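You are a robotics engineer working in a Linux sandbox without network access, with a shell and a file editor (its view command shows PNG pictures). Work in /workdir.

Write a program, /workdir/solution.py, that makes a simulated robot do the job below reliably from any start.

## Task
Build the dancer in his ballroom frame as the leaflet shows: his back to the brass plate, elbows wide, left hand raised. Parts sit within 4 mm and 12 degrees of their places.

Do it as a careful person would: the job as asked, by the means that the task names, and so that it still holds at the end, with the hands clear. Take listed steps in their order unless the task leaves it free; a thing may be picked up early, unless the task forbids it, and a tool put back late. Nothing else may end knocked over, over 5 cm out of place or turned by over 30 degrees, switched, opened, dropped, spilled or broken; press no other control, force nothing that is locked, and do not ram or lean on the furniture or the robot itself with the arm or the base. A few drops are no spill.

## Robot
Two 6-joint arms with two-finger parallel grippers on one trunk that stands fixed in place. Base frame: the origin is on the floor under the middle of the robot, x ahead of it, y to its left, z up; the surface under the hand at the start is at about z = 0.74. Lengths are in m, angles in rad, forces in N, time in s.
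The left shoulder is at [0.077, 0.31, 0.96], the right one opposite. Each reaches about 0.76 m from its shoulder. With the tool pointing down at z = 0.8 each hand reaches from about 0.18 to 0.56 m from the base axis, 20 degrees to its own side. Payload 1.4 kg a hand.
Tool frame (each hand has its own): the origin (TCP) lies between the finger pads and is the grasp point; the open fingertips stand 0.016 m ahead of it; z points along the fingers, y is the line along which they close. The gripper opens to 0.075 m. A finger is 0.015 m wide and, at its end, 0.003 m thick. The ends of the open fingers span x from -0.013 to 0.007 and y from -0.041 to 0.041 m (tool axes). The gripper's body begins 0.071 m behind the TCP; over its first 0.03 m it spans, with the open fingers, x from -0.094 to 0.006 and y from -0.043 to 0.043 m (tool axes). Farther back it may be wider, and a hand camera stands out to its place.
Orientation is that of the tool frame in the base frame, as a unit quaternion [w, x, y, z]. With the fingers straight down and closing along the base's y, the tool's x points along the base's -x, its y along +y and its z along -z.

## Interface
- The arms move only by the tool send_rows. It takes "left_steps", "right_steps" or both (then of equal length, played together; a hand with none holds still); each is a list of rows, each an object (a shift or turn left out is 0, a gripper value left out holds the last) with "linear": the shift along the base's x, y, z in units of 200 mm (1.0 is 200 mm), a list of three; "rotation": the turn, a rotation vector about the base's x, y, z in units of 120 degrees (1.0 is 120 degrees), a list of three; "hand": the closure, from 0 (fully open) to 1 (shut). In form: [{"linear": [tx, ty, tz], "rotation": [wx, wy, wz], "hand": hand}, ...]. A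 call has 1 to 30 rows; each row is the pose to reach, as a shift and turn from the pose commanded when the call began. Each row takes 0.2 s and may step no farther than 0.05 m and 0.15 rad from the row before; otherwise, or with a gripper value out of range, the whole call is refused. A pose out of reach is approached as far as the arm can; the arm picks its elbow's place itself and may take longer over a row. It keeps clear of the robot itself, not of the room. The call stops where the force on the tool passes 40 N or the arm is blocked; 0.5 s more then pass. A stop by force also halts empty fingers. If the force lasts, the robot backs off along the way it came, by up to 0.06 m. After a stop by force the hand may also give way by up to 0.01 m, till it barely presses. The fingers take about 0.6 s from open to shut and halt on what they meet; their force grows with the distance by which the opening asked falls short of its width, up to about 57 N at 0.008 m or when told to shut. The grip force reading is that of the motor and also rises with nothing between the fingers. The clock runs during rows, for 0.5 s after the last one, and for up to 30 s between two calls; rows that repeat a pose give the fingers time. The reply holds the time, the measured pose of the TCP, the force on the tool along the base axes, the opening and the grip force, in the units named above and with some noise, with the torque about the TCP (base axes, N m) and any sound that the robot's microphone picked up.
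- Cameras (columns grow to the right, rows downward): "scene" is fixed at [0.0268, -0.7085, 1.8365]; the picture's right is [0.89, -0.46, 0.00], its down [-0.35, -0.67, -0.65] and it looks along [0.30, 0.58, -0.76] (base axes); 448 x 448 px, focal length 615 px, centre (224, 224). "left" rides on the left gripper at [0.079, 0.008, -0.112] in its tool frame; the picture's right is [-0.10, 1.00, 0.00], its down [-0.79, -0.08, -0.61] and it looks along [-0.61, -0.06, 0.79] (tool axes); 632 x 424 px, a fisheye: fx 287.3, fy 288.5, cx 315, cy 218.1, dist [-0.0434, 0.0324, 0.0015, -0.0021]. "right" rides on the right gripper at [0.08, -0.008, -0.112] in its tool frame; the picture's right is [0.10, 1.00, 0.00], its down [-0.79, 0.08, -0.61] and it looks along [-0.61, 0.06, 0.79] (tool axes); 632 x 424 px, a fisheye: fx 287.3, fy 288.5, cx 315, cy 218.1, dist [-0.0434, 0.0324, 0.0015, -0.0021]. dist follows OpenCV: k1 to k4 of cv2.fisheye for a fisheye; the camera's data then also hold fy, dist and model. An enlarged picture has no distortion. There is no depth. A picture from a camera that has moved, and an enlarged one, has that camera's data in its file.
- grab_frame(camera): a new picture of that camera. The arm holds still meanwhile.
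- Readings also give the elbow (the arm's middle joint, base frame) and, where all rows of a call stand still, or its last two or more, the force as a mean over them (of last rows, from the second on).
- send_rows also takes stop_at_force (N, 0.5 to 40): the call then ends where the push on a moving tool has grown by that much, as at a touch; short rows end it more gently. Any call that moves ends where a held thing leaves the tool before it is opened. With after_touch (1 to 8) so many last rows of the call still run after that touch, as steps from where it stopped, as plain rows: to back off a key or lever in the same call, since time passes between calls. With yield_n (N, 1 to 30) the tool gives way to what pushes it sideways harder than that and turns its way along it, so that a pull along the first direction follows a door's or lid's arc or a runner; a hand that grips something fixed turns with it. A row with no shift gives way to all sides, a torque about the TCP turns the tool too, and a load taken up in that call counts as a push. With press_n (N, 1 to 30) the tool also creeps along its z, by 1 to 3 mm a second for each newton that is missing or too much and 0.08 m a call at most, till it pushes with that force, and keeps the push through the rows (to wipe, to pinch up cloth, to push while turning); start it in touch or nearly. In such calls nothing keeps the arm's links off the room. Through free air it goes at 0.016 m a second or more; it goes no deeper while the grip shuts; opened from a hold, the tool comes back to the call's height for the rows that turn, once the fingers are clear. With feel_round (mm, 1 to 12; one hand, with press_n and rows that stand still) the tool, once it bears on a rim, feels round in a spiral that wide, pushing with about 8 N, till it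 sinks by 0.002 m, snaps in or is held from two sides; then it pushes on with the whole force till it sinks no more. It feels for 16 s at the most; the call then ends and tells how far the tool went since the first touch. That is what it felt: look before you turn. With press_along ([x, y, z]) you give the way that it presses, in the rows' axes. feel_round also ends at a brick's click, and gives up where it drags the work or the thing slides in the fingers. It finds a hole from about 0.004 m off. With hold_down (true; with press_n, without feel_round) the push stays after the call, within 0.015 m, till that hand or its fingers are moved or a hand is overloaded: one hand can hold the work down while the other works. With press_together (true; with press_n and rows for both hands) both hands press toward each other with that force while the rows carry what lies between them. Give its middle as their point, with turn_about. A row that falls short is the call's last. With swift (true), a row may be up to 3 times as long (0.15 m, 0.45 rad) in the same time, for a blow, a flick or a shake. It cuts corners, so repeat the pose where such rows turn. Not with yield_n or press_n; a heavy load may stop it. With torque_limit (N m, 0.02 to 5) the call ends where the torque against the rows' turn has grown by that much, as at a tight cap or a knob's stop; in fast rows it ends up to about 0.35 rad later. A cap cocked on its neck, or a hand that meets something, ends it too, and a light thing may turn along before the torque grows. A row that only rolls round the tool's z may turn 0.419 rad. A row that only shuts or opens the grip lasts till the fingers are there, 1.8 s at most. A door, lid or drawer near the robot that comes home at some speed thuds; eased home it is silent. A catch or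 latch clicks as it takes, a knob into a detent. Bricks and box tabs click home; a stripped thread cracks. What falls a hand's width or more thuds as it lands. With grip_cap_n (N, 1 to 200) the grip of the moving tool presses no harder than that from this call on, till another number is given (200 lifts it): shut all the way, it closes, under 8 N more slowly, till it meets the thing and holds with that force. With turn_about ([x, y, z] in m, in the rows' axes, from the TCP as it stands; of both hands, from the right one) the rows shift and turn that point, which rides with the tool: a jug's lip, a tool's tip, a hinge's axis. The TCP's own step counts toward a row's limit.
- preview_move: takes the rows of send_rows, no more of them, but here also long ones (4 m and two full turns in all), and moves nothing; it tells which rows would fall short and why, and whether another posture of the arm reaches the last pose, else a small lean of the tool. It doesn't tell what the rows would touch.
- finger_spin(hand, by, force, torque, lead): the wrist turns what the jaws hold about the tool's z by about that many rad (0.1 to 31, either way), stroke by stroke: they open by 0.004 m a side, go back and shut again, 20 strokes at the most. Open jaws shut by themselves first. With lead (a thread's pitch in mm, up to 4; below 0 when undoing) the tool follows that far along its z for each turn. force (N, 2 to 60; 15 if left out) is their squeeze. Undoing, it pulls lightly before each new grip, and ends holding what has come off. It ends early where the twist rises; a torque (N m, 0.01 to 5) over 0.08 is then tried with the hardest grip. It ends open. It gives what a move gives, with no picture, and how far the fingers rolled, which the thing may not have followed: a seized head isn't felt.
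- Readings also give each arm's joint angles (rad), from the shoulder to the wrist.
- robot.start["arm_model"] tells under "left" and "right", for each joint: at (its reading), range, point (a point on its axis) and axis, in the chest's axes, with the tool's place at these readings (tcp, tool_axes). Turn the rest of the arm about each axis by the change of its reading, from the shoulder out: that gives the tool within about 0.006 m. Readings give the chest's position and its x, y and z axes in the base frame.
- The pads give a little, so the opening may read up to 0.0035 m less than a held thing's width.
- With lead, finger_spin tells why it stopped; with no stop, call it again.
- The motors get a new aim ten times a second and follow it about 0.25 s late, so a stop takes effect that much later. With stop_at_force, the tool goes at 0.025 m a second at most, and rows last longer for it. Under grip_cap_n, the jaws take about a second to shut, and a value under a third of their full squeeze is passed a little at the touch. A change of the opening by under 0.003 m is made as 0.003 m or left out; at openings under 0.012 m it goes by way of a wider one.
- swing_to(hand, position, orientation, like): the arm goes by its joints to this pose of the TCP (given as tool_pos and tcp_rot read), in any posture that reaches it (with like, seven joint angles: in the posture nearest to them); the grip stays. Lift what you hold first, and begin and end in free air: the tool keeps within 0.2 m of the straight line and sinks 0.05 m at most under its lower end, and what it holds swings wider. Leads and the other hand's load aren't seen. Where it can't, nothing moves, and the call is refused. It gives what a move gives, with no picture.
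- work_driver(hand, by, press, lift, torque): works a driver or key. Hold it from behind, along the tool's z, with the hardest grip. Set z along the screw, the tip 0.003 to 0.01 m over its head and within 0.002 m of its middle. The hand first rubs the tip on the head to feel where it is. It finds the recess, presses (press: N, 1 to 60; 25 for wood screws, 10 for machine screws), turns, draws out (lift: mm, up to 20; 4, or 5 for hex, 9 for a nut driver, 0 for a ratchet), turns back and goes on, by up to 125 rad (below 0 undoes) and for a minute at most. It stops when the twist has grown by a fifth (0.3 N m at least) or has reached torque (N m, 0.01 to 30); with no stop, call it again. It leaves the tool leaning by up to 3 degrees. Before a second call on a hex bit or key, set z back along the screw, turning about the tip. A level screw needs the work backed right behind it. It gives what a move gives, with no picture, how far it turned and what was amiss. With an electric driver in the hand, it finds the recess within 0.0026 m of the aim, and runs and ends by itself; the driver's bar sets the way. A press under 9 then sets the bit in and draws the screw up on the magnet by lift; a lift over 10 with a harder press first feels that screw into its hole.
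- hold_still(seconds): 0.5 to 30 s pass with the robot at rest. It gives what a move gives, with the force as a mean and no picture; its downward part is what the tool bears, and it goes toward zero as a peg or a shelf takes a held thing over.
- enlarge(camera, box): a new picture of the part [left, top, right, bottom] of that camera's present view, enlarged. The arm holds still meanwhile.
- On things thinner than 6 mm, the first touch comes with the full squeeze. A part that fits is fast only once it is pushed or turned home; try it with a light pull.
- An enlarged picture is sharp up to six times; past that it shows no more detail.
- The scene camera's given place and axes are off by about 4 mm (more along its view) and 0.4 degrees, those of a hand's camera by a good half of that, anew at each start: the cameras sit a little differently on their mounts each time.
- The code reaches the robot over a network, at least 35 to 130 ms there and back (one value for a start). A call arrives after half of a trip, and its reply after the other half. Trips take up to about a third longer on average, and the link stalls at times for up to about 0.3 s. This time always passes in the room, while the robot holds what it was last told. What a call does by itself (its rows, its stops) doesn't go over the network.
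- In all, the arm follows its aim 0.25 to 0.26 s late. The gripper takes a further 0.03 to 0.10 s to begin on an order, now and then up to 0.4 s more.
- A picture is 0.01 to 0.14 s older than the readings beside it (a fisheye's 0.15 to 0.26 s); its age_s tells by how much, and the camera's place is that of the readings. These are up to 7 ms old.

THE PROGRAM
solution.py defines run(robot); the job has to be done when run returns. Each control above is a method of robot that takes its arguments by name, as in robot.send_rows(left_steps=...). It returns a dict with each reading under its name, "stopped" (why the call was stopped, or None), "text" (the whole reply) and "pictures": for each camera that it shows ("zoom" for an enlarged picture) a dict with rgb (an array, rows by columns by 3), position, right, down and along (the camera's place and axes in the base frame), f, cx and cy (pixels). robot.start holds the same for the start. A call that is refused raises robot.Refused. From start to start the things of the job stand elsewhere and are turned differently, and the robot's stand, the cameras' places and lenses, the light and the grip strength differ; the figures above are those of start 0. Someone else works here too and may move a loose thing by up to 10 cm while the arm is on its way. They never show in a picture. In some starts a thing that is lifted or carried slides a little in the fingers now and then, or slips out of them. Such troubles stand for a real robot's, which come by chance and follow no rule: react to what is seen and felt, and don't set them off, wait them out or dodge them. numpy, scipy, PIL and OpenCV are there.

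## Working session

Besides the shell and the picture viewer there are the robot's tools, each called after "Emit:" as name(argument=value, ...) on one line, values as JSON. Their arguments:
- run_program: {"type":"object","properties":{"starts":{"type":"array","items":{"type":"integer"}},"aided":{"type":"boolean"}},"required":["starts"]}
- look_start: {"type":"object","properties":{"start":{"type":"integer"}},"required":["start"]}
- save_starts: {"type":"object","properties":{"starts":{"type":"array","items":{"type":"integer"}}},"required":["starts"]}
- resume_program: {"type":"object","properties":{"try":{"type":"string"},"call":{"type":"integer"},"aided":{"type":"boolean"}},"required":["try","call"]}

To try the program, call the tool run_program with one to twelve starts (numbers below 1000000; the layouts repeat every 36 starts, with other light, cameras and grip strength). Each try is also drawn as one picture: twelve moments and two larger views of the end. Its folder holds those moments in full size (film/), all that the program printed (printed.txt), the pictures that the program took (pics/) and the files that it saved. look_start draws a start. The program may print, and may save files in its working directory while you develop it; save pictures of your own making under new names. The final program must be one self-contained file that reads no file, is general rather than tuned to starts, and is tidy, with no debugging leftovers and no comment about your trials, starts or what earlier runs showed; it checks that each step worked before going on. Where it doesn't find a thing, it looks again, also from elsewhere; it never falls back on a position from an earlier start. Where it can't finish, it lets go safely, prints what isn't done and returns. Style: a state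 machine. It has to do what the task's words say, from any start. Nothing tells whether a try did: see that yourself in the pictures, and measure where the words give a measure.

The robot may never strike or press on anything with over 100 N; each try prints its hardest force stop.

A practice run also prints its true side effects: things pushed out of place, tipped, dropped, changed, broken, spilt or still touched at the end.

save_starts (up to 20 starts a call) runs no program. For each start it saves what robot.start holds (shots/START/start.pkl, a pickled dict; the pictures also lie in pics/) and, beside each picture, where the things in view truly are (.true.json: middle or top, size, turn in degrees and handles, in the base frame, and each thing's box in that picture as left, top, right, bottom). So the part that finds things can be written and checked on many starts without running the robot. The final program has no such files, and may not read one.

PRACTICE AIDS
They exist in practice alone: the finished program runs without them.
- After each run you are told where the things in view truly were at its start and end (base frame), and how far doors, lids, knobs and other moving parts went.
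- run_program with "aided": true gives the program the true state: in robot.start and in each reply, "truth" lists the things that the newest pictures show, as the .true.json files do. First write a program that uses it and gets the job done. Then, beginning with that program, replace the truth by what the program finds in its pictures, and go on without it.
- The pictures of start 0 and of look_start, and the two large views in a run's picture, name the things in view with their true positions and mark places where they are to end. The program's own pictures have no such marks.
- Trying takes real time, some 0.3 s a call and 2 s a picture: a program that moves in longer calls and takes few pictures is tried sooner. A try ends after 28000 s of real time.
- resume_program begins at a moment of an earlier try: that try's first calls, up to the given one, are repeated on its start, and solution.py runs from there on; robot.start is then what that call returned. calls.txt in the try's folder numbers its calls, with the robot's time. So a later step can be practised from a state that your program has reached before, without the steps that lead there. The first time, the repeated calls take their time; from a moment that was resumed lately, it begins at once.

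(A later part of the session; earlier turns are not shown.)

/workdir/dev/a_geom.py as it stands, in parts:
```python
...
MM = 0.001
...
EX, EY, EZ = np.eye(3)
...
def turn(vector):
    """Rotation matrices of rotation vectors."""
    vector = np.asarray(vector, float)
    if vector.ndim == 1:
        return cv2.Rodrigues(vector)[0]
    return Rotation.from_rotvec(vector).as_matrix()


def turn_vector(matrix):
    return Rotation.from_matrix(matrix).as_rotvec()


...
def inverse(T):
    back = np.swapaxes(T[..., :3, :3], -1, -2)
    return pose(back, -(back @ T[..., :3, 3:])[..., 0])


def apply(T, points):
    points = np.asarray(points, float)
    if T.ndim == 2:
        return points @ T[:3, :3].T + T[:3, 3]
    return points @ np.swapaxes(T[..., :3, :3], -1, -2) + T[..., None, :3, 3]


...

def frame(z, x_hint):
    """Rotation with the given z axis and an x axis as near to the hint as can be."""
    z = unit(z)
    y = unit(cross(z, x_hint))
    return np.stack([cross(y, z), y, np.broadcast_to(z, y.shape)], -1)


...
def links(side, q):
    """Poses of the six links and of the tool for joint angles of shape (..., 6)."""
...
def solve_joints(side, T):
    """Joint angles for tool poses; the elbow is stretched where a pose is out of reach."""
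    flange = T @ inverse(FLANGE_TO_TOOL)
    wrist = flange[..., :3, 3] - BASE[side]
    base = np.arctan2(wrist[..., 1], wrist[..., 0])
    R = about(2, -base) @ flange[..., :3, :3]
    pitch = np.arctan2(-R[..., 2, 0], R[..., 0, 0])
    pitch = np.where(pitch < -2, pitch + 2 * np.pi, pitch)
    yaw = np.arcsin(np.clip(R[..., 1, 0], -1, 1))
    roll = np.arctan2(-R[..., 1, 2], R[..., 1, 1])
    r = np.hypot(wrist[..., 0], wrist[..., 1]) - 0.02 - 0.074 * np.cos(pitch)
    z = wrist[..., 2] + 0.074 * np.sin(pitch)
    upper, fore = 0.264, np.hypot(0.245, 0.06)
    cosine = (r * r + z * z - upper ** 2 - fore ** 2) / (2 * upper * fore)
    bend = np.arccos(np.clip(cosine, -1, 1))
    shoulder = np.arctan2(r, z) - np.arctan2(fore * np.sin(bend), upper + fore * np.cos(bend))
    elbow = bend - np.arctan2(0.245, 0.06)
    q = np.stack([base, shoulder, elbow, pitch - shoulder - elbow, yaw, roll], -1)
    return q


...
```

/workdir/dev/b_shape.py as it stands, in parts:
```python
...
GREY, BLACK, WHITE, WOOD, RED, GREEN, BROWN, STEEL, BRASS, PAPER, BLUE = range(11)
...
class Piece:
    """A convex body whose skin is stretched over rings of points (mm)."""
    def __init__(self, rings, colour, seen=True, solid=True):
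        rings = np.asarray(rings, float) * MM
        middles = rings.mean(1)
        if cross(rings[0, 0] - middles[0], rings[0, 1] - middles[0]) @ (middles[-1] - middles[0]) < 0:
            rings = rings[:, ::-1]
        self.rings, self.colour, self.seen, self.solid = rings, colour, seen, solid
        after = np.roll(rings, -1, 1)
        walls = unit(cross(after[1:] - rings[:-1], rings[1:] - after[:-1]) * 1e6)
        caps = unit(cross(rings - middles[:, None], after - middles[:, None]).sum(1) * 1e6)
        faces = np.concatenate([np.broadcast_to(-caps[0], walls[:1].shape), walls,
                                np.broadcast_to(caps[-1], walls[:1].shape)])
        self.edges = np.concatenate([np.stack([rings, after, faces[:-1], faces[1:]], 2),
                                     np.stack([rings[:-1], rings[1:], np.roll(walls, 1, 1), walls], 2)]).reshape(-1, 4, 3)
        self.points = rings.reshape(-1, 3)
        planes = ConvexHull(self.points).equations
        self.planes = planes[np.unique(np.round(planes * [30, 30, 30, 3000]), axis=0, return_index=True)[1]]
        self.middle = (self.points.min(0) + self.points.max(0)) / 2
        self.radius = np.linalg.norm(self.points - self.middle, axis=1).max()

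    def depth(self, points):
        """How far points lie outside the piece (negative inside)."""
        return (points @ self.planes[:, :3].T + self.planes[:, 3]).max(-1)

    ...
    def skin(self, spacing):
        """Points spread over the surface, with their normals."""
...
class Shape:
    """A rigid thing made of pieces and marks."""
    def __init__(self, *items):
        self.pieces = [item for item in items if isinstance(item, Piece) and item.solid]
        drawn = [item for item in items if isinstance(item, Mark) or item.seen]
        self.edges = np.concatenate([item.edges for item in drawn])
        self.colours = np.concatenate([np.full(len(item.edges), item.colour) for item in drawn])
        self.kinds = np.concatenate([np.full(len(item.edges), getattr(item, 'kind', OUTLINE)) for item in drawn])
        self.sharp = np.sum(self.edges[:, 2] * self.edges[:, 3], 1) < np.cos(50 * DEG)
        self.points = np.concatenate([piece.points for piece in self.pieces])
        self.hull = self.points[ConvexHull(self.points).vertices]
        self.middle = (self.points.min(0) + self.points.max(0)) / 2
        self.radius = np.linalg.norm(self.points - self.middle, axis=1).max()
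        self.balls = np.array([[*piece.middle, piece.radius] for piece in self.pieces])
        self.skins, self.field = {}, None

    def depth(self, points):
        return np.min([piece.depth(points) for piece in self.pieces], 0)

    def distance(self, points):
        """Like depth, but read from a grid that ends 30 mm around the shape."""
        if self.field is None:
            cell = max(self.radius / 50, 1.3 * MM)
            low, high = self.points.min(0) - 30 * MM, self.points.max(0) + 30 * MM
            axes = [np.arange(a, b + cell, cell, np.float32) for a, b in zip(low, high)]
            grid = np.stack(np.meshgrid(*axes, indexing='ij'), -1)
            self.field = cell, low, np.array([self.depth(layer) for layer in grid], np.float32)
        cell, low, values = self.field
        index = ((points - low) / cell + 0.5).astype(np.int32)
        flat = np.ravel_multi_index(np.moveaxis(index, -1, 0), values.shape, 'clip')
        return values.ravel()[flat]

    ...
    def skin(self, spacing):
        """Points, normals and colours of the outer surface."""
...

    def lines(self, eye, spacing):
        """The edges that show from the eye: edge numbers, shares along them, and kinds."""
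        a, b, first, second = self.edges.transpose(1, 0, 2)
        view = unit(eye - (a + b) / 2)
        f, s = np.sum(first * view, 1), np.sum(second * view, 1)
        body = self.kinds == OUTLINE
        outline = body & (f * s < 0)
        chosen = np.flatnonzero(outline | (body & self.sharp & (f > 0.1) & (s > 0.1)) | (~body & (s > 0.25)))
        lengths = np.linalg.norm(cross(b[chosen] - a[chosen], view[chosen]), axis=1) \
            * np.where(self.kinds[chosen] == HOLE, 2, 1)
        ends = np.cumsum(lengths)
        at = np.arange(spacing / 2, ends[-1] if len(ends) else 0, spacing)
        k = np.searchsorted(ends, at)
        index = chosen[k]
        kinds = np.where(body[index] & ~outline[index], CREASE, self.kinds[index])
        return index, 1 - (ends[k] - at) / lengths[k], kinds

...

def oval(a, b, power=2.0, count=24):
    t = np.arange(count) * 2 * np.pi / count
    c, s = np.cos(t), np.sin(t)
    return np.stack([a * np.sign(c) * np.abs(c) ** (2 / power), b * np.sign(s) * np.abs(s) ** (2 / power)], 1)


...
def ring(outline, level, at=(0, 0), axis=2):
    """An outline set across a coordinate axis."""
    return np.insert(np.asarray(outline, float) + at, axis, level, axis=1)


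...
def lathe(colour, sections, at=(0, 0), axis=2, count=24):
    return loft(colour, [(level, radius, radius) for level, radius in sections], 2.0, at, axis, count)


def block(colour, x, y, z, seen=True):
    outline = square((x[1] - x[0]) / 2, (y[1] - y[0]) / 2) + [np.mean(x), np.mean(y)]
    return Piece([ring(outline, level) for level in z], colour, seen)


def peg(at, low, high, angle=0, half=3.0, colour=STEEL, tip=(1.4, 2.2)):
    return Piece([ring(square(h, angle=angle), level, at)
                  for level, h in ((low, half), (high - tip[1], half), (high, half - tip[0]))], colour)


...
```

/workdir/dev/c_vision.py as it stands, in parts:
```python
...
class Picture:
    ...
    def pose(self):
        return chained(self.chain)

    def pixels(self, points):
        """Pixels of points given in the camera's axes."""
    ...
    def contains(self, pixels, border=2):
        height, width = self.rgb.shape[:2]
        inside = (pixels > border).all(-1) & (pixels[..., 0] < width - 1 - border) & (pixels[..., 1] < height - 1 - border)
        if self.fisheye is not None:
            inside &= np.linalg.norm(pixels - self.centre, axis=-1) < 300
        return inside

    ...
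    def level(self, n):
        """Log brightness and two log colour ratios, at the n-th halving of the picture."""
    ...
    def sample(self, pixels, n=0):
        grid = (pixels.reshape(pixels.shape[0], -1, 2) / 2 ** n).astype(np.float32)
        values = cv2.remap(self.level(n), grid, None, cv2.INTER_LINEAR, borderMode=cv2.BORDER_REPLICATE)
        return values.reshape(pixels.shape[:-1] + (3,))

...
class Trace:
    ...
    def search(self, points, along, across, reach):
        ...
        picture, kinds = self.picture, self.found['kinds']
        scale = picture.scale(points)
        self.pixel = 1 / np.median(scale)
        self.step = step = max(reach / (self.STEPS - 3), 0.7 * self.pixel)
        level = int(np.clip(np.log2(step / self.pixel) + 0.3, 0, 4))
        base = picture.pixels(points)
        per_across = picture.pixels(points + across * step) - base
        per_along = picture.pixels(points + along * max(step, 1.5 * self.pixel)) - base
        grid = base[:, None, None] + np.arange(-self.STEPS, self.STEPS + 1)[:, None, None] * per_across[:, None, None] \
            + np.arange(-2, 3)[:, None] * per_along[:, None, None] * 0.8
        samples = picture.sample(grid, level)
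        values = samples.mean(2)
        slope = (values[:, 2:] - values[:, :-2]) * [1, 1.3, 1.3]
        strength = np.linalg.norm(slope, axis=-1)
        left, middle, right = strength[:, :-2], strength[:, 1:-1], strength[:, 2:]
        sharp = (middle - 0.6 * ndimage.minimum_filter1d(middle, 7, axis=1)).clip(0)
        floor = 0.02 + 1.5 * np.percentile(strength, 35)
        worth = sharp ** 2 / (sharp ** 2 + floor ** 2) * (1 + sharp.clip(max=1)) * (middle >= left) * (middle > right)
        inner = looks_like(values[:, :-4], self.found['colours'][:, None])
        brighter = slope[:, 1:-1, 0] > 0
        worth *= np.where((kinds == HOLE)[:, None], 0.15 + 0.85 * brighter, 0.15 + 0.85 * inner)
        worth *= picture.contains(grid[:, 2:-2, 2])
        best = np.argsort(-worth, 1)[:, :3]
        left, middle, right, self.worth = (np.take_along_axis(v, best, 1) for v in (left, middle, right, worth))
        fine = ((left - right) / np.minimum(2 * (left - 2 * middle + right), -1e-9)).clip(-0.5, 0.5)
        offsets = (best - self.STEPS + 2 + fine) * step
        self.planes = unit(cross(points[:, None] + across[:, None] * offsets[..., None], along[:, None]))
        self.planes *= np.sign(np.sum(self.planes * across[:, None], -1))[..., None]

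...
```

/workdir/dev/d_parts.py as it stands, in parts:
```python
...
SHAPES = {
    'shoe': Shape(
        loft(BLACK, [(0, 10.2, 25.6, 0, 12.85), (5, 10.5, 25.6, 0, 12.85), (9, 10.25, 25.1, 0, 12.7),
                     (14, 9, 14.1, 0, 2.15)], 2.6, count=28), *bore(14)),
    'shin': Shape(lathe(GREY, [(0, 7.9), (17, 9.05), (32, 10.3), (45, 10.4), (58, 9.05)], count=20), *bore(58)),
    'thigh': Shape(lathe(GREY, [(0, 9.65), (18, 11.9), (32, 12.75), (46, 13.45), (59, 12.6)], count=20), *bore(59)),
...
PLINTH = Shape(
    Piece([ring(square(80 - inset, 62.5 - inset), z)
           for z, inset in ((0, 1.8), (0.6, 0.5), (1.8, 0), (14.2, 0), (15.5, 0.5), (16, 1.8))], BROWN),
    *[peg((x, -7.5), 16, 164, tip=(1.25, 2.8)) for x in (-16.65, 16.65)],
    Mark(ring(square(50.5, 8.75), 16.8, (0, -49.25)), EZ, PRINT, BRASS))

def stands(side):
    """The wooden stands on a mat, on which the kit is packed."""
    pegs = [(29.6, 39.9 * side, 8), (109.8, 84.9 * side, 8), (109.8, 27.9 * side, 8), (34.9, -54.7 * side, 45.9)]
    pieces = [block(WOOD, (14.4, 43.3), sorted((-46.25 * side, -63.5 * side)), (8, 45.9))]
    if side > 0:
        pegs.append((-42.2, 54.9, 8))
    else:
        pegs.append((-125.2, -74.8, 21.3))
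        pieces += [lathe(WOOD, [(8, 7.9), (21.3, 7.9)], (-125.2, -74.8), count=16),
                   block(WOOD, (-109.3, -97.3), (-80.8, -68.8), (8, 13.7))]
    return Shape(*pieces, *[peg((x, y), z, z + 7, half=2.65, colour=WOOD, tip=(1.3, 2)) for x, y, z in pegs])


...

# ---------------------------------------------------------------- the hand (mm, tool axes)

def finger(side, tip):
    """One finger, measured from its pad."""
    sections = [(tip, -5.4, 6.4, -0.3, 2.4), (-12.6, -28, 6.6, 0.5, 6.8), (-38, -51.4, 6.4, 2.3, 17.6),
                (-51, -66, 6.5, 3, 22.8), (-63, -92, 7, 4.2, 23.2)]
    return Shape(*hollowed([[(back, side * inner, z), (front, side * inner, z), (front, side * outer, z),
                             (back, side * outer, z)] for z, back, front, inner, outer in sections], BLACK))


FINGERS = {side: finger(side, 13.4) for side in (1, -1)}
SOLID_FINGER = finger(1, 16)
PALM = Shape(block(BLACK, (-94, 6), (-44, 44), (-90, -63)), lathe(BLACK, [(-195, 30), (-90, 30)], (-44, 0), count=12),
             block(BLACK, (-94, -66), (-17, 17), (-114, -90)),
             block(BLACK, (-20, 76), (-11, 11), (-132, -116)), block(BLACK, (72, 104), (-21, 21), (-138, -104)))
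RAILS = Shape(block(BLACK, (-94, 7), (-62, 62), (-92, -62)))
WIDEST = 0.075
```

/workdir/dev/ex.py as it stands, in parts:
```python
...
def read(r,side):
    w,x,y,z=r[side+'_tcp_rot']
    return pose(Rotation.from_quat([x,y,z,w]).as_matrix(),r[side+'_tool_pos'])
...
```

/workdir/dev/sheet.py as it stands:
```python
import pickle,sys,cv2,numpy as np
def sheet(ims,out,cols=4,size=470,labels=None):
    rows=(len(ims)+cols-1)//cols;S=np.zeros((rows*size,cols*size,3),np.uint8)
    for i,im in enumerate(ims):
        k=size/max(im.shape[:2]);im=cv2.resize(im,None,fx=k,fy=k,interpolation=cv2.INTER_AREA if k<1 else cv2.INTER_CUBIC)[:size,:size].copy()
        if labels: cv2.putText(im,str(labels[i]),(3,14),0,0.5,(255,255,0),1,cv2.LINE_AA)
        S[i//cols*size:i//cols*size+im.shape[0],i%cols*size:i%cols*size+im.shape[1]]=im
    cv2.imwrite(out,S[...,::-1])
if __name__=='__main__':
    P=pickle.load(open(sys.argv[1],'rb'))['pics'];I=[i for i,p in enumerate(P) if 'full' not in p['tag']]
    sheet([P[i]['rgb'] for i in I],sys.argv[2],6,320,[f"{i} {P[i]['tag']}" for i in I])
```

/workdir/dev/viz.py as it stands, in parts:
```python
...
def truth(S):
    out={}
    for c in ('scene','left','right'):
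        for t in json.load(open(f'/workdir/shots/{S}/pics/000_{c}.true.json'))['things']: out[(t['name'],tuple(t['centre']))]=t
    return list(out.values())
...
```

View /tmp/a.png

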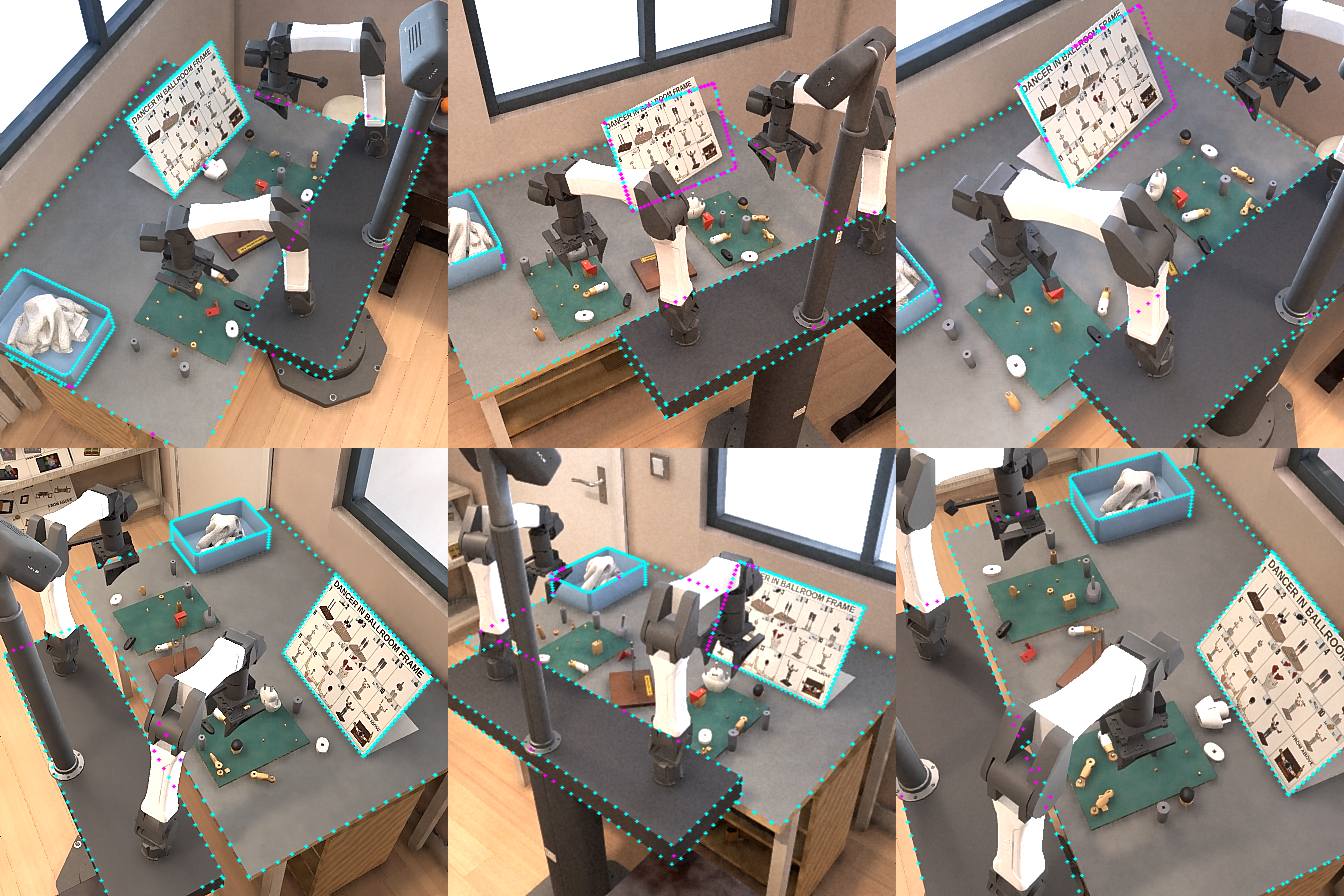

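```bash
cd /workdir/dev
python3 - <<'E'
s=open('/workdir/dev/d_parts.py').read()
a=s.index('def stands(side):');b=s.index('# ---------------------------------------------------------------- the hand')
s=s[:a]+'''
# ---------------------------------------------------------------- the table (mm, from the point between its two mats)

def stands(side):
    """The wooden stands on a mat, on which the kit is packed."""
    pegs = [(29.6, 299.9, 8), (109.8, 344.9, 8), (109.8, 287.9, 8), (34.9, 205.3, 45.9)]
    pieces = [block(WOOD, (14.4, 43.3), sorted((196.5 * side, 213.75 * side)), (8, 45.9))]
    if side > 0:
        pegs.append((-42.2, 314.9, 8))
    else:
        pegs.append((-125.2, 334.8, 21.3))
        pieces += [lathe(WOOD, [(8, 7.9), (21.3, 7.9)], (-125.2, -334.8), count=16),
                   block(WOOD, (-109.3, -97.3), (-340.8, -328.8), (8, 13.7))]
    return Shape(*pieces, *[peg((x, y * side), z, z + 7, half=2.65, colour=WOOD, tip=(1.3, 2)) for x, y, z in pegs])


TABLE_HEIGHT, MAT_HEIGHT = 0.74, 8 * MM
TABLE_LOW, TABLE_HIGH = np.array([-0.195, -0.61]), np.array([0.604, 0.61])
MAT_HALF, MAT_OFFSET = np.array([0.1445, 0.1046]), 0.26
MATS = [Shape(block(GREEN, (-144.5, 144.5), (y - 104.6, y + 104.6), (7.9, 8))) for y in (260, -260)]
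STANDS = [stands(1), stands(-1)]
BASKET = Shape(block(BLUE, (183, 481), (396, 603), (0, 88)), block(WHITE, (220, 450), (420, 580), (88, 135)))
LEAFLET = Shape(Piece([ring([(0, 1), (2, 1), (155, 263), (153, 263)], y, axis=1) for y in (-211.7, 211.7)], PAPER),
                block(PAPER, (2, 190), (-211.7, 211.7), (0, 2), seen=False))


'''+s[b:]
s=s.replace("# ---------------------------------------------------------------- the hand (mm, tool axes)","# ---------------------------------------------------------------- the robot (mm; the hand in tool axes)")
s=s.replace("SOLID_FINGER = finger(1, 16)","SOLID_FINGERS = {side: finger(side, 16) for side in (1, -1)}")
s=s.replace("WIDEST = 0.075",'''WIDEST = 0.075
BEAM = Shape(block(BLACK, (-80, 163), (-434, 434), (794, 860)))
# Balls that cover an arm: link, centre in the link's axes, radius.
BALLS = [(0, (0, 0, -60), 50), (1, (0, 0, 0), 55), (1, (0, 0, 65), 45), (1, (0, 0, 130), 45), (1, (0, 0, 195), 48),
         (2, (0, 0, 0), 55), (2, (20, 0, 50), 50), (2, (80, 0, 60), 45), (2, (135, 0, 60), 42), (2, (190, 0, 60), 42),
         (3, (0, 0, 0), 45), (3, (74, 0, 65), 45), (3, (35, 0, 40), 40)]''')
open('/workdir/dev/d_parts.py','w').write(s)
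s=open('/workdir/dev/a_geom.py').read()
s=s.replace("""    q = np.stack([base, shoulder, elbow, pitch - shoulder - elbow, yaw, roll], -1)
    return q
""","""    return np.stack([base, shoulder, elbow, pitch - shoulder - elbow, yaw, roll], -1)
""")
s=s.replace('''def frame(z, x_hint):''','''def between(A, B, share):
    """Poses that share of the way from A to B."""
    share = np.asarray(share, float)[..., None]
    return pose(turn(turn_vector(B[:3, :3] @ A[:3, :3].T) * share) @ A[:3, :3], A[:3, 3] + (B[:3, 3] - A[:3, 3]) * share)


def grid(*axes):
    """All combinations of the values, one array for each axis."""
    return [values.ravel() for values in np.meshgrid(*axes, indexing='ij')]


def frame(z, x_hint):''')
open('/workdir/dev/a_geom.py','w').write(s)
s=open('/workdir/dev/b_shape.py').read()
s=s.replace("""            grid = np.stack(np.meshgrid(*axes, indexing='ij'), -1)
            self.field = cell, low, np.array([self.depth(layer) for layer in grid], np.float32)""","""            layers = np.stack(np.meshgrid(*axes, indexing='ij'), -1)
            self.field = cell, low, np.array([self.depth(layer) for layer in layers], np.float32)""")
s=s.replace("""        self.middle = (self.points.min(0) + self.points.max(0)) / 2
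        self.radius = np.linalg.norm(self.points - self.middle, axis=1).max()
        self.balls""","""        self.middle, self.half = (self.points.min(0) + self.points.max(0)) / 2, np.ptp(self.points, axis=0) / 2
        self.radius = np.linalg.norm(self.points - self.middle, axis=1).max()
        self.balls""")
s=s.replace('''    def lines(self, eye, spacing):''','''    def cloud(self):
        """Points on the faces and along the edges, in bundles of 24 neighbours."""
        if self.bundles is None:
            spacing = float(np.clip(self.radius / 16, 2.5 * MM, 12 * MM))
            points = [self.skin(spacing)[0], self.points]
            for piece in self.pieces:
                for a, b, first, second in piece.edges:
                    if first @ second < 0.7:
                        points.append(np.linspace(a, b, int(np.linalg.norm(b - a) / spacing * 2) + 2)[1:-1])
            points = np.concatenate(points)
            points = points[np.unique(np.round(points / spacing * 2), axis=0, return_index=True)[1]]
            self.bundles = np.array(bundled(points, 24), np.float32)
        return self.bundles

    def lines(self, eye, spacing):''')
s=s.replace("self.skins, self.field = {}, None","self.skins, self.field, self.bundles = {}, None, None")
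s=s.replace('''def oval(a, b''','''def bundled(points, size):
    if len(points) <= size:
        return [np.resize(points, (size, 3))]
    order = np.argsort(points[:, np.ptp(points, axis=0).argmax()])
    cut = max(round(len(points) / 2 / size), 1) * size
    return bundled(points[order[:cut]], size) + bundled(points[order[cut:]], size)


def oval(a, b''')
open('/workdir/dev/b_shape.py','w').write(s)
s=open('/workdir/dev/c_vision.py').read()
s=s.replace("grid = (pixels.reshape","places = (pixels.reshape").replace("self.level(n), grid, None","self.level(n), places, None")
s=s.replace("        grid = base[:, None, None]","        places = base[:, None, None]").replace("picture.sample(grid, level)","picture.sample(places, level)").replace("picture.contains(grid[:, 2:-2, 2])","picture.contains(places[:, 2:-2, 2])")
open('/workdir/dev/c_vision.py','w').write(s)
E
cat > f_space.py <<'E'
from e_belief import *


# ---------------------------------------------------------------- free space

FAR = 25 * MM
BALL_LINKS = np.array([ball[0] for ball in BALLS])
BALL_CENTRES = np.array([[*np.multiply(ball[1], MM), 1] for ball in BALLS])
BALL_RADII = np.array([ball[2] for ball in BALLS]) * MM


def ball_centres(side, q):
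    frames = np.stack(links(side, q), -3)
    return np.einsum('...kij,kj->...ki', frames[..., BALL_LINKS, :3, :], BALL_CENTRES)


def jaw(side, opening):
    """The pose of a finger in its tool's axes."""
    return pose(position=np.multiply.outer(side * np.asarray(opening) / 2, EY))


class Space:
    """The table top and a set of obstacles (shape and pose), and how far a hand keeps from them."""

    def __init__(self, obstacles, table=None, balls=None):
        self.table, self.balls = table, balls
        self.bundles = np.concatenate([apply(T, shape.cloud()) for shape, T in obstacles]).astype(np.float32)
        self.centres = (self.bundles.min(1) + self.bundles.max(1)) / 2
        self.radii = np.linalg.norm(self.bundles - self.centres[:, None], axis=-1).max(1)
        self.tree = None

    def ground(self, points, border=2 * MM):
        """The height of the table or mat under points."""
        local = (points[..., :2] - self.table[:2, 3]) @ self.table[:2, :2]
        on_mat = (np.abs(local[..., 0]) < MAT_HALF[0] + border) & (np.abs(np.abs(local[..., 1]) - MAT_OFFSET) < MAT_HALF[1] + border)
        return TABLE_HEIGHT + MAT_HEIGHT * on_mat

    def above(self, shape, poses):
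        """How high a shape keeps above the table and the mats."""
        points = apply(poses, np.concatenate([shape.hull, shape.low_points]))
        return (points[..., 2] - self.ground(points)).min(-1)

    def apart(self, shape, poses, limit=FAR):
        """The distance between a shape, in each of its poses, and the obstacles."""
        out = np.full(len(poses), limit)
        for first in range(0, len(poses), 100):
            back = inverse(poses[first:first + 100]).astype(np.float32)
            outside = (np.abs(apply(back, self.centres) - shape.middle) - shape.half).max(-1)
            which, bundle = np.nonzero(outside < self.radii + limit)
            if len(which):
                local = self.bundles[bundle] @ back[which, :3, :3].transpose(0, 2, 1) + back[which, None, :3, 3]
                np.minimum.at(out, first + which, shape.distance(local).min(1))
        return out

    def clear(self, shape, poses, limit=FAR):
        apart = self.apart(shape, poses, limit)
        return apart if self.table is None else np.minimum(apart, self.above(shape, poses))

    def hand_clear(self, tools, opening, limit=FAR):
        """The clearance of a hand; its body has to keep farther off than its fingers."""
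        fingers = [self.clear(SOLID_FINGERS[side], tools @ jaw(side, opening), limit) for side in (1, -1)]
        return np.min(fingers + [self.clear(PALM, tools, limit + 4 * MM) - 4 * MM], 0)

    def arm_clear(self, side, tools):
        """The clearance of the arm's links from the room, and of links and hand from the other arm's links."""
        self.tree = self.tree or cKDTree(self.bundles.reshape(-1, 3)[::2])
        centres, radii = ball_centres(side, solve_joints(side, tools))[:, 3:], BALL_RADII[3:]
        apart = np.minimum(self.tree.query(centres, distance_upper_bound=0.1)[0], centres[..., 2] - TABLE_HEIGHT - MAT_HEIGHT)
        out = (apart - radii).min(1) - 8 * MM
        if self.balls is not None:
            links_apart = np.linalg.norm(centres[:, :, None] - self.balls, axis=-1) - radii[:, None] - BALL_RADII
            local = apply(inverse(tools), self.balls)
            hand_apart = np.minimum(PALM.depth(local), HAND_ROOM.depth(local)) - BALL_RADII
            out = np.minimum(out, np.minimum(links_apart.min((1, 2)), hand_apart.min(1)) - 15 * MM)
        own = apply(inverse(tools), ball_centres(side, solve_joints(side, tools))[:, :5])
        return np.minimum(out, (np.minimum(PALM.depth(own), HAND_ROOM.depth(own)) - BALL_RADII[:5]).min(1))
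E
python3 - <<'E'
s=open('/workdir/dev/f_space.py').read()
s=s.replace("points = apply(poses, np.concatenate([shape.hull, shape.low_points]))","points = apply(poses, shape.hull)")
s=s.replace("""        centres, radii = ball_centres(side, solve_joints(side, tools))[:, 3:], BALL_RADII[3:]
""","""        balls = ball_centres(side, solve_joints(side, tools))
        centres, radii = balls[:, 3:], BALL_RADII[3:]
""").replace("own = apply(inverse(tools), ball_centres(side, solve_joints(side, tools))[:, :5])","own = apply(inverse(tools), balls[:, :5])")
open('/workdir/dev/f_space.py','w').write(s)
s=open('/workdir/dev/d_parts.py').read()
s=s.replace("WIDEST = 0.075","HAND_ROOM = Shape(block(BLACK, (-60, 10), (-55, 55), (-63, 20)))\nWIDEST = 0.075")
open('/workdir/dev/d_parts.py','w').write(s)
E
python3 - <<'E'
import sys;sys.path.insert(0,'/workdir/dev')
from f_space import *
t=time.time()
for k,s in list(SHAPES.items())+[('pl',PLINTH),('st',STANDS[0]),('bask',BASKET),('leaf',LEAFLET),('beam',BEAM),('palm',PALM),('fi',SOLID_FINGERS[1]),('mat',MATS[0])]:
    print(k,s.cloud().shape,len(s.hull),round(s.radius*1000),end='; ')
print(time.time()-t)
t=time.time()
for s in(PALM,SOLID_FINGERS[1],SHAPES['chest']): s.distance(np.zeros((1,3)));print(s.field[0],s.field[2].shape,time.time()-t)
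E
```

```text
shoe (28, 24, 3) 104 27; shin (30, 24, 3) 80 30; thigh (40, 24, 3) 100 32; pelvis (59, 24, 3) 130 47; waist ring (35, 24, 3) 112 25; chest (85, 24, 3) 159 53; left scapula (38, 24, 3) 35 31; right scapula (37, 24, 3) 35 31; upper arm (52, 24, 3) 125 39; raised forearm (29, 24, 3) 100 32; level forearm (43, 24, 3) 124 34; raised hand (19, 24, 3) 82 21; level hand (28, 24, 3) 93 26; neck ring (10, 24, 3) 40 10; head (45, 24, 3) 185 23; pl (51, 24, 3) 28 130; st (11, 24, 3) 24 111; bask (92, 24, 3) 12 194; leaf (120, 24, 3) 12 267; beam (182, 24, 3) 8 452; palm (61, 24, 3) 26 127; fi (46, 24, 3) 14 64; mat (41, 24, 3) 8 178; 0.10366964340209961
0.002537163770827575 (103, 60, 77) 0.16034483909606934
0.0013000000000000002 (124, 66, 108) 0.3835299015045166
0.0013000000000000002 (110, 80, 120) 1.6870427131652832
```

```bash
cd /workdir/dev; cat > t6.py <<'E'
from viz import *
res=pickle.load(open('/tmp/mats.pkl','rb'));L=[];C={}
for S in range(18):
    M=res[S][1];c=(M['left'][:3,3]+M['right'][:3,3])/2;c=np.round((c-[.43,.18,0])/.05)*.05+[.43,.18,0];C[S]=c[:2].round(2).tolist()
    for t in truth(S): L.append((t['name'],*(np.array(t['centre'])-c)[:2],*t['centre'][:2]))
print(C)
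import collections
for n in sorted({l[0] for l in L}):
    A=np.array([l[1:] for l in L if l[0]==n]);print(n.ljust(15),'x',A[:,0].min().round(2),A[:,0].max().round(2),'|y|',np.abs(A[:,1]).min().round(2),np.abs(A[:,1]).max().round(2),'base x',A[:,2].min(),A[:,2].max())
E
python3 t6.py
```

```text
{0: [0.43, 0.18], 1: [0.33, 0.13], 2: [0.43, 0.18], 3: [0.33, 0.18], 4: [0.48, 0.18], 5: [0.43, 0.18], 6: [0.33, 0.13], 7: [0.43, 0.08], 8: [0.43, 0.18], 9: [0.43, 0.08], 10: [0.38, 0.08], 11: [0.48, 0.18], 12: [0.43, 0.18], 13: [0.48, 0.13], 14: [0.48, 0.13], 15: [0.38, 0.18], 16: [0.48, 0.18], 17: [0.33, 0.18]}
chest block     x 0.09 0.23 |y| 0.18 0.23 base x 0.422 0.644
figure plinth   x -0.07 0.03 |y| 0.0 0.04 base x 0.276 0.487
left scapula    x -0.12 0.06 |y| 0.07 0.23 base x 0.23 0.527
level forearm   x -0.16 0.17 |y| 0.25 0.4 base x 0.241 0.599
level hand      x -0.18 0.04 |y| 0.28 0.4 base x 0.177 0.5
neck ring       x -0.12 0.08 |y| 0.26 0.41 base x 0.21 0.565
pelvis block    x 0.09 0.16 |y| 0.13 0.28 base x 0.422 0.638
raised forearm  x -0.15 0.06 |y| 0.26 0.42 base x 0.176 0.543
raised hand     x -0.12 0.09 |y| 0.23 0.4 base x 0.255 0.53
right scapula   x -0.08 0.07 |y| 0.12 0.2 base x 0.343 0.536
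toy shoe        x -0.15 0.15 |y| 0.14 0.34 base x 0.197 0.62
upper arm       x -0.07 0.03 |y| 0.11 0.22 base x 0.274 0.449
waist ring      x -0.16 0.17 |y| 0.23 0.41 base x 0.205 0.597
```

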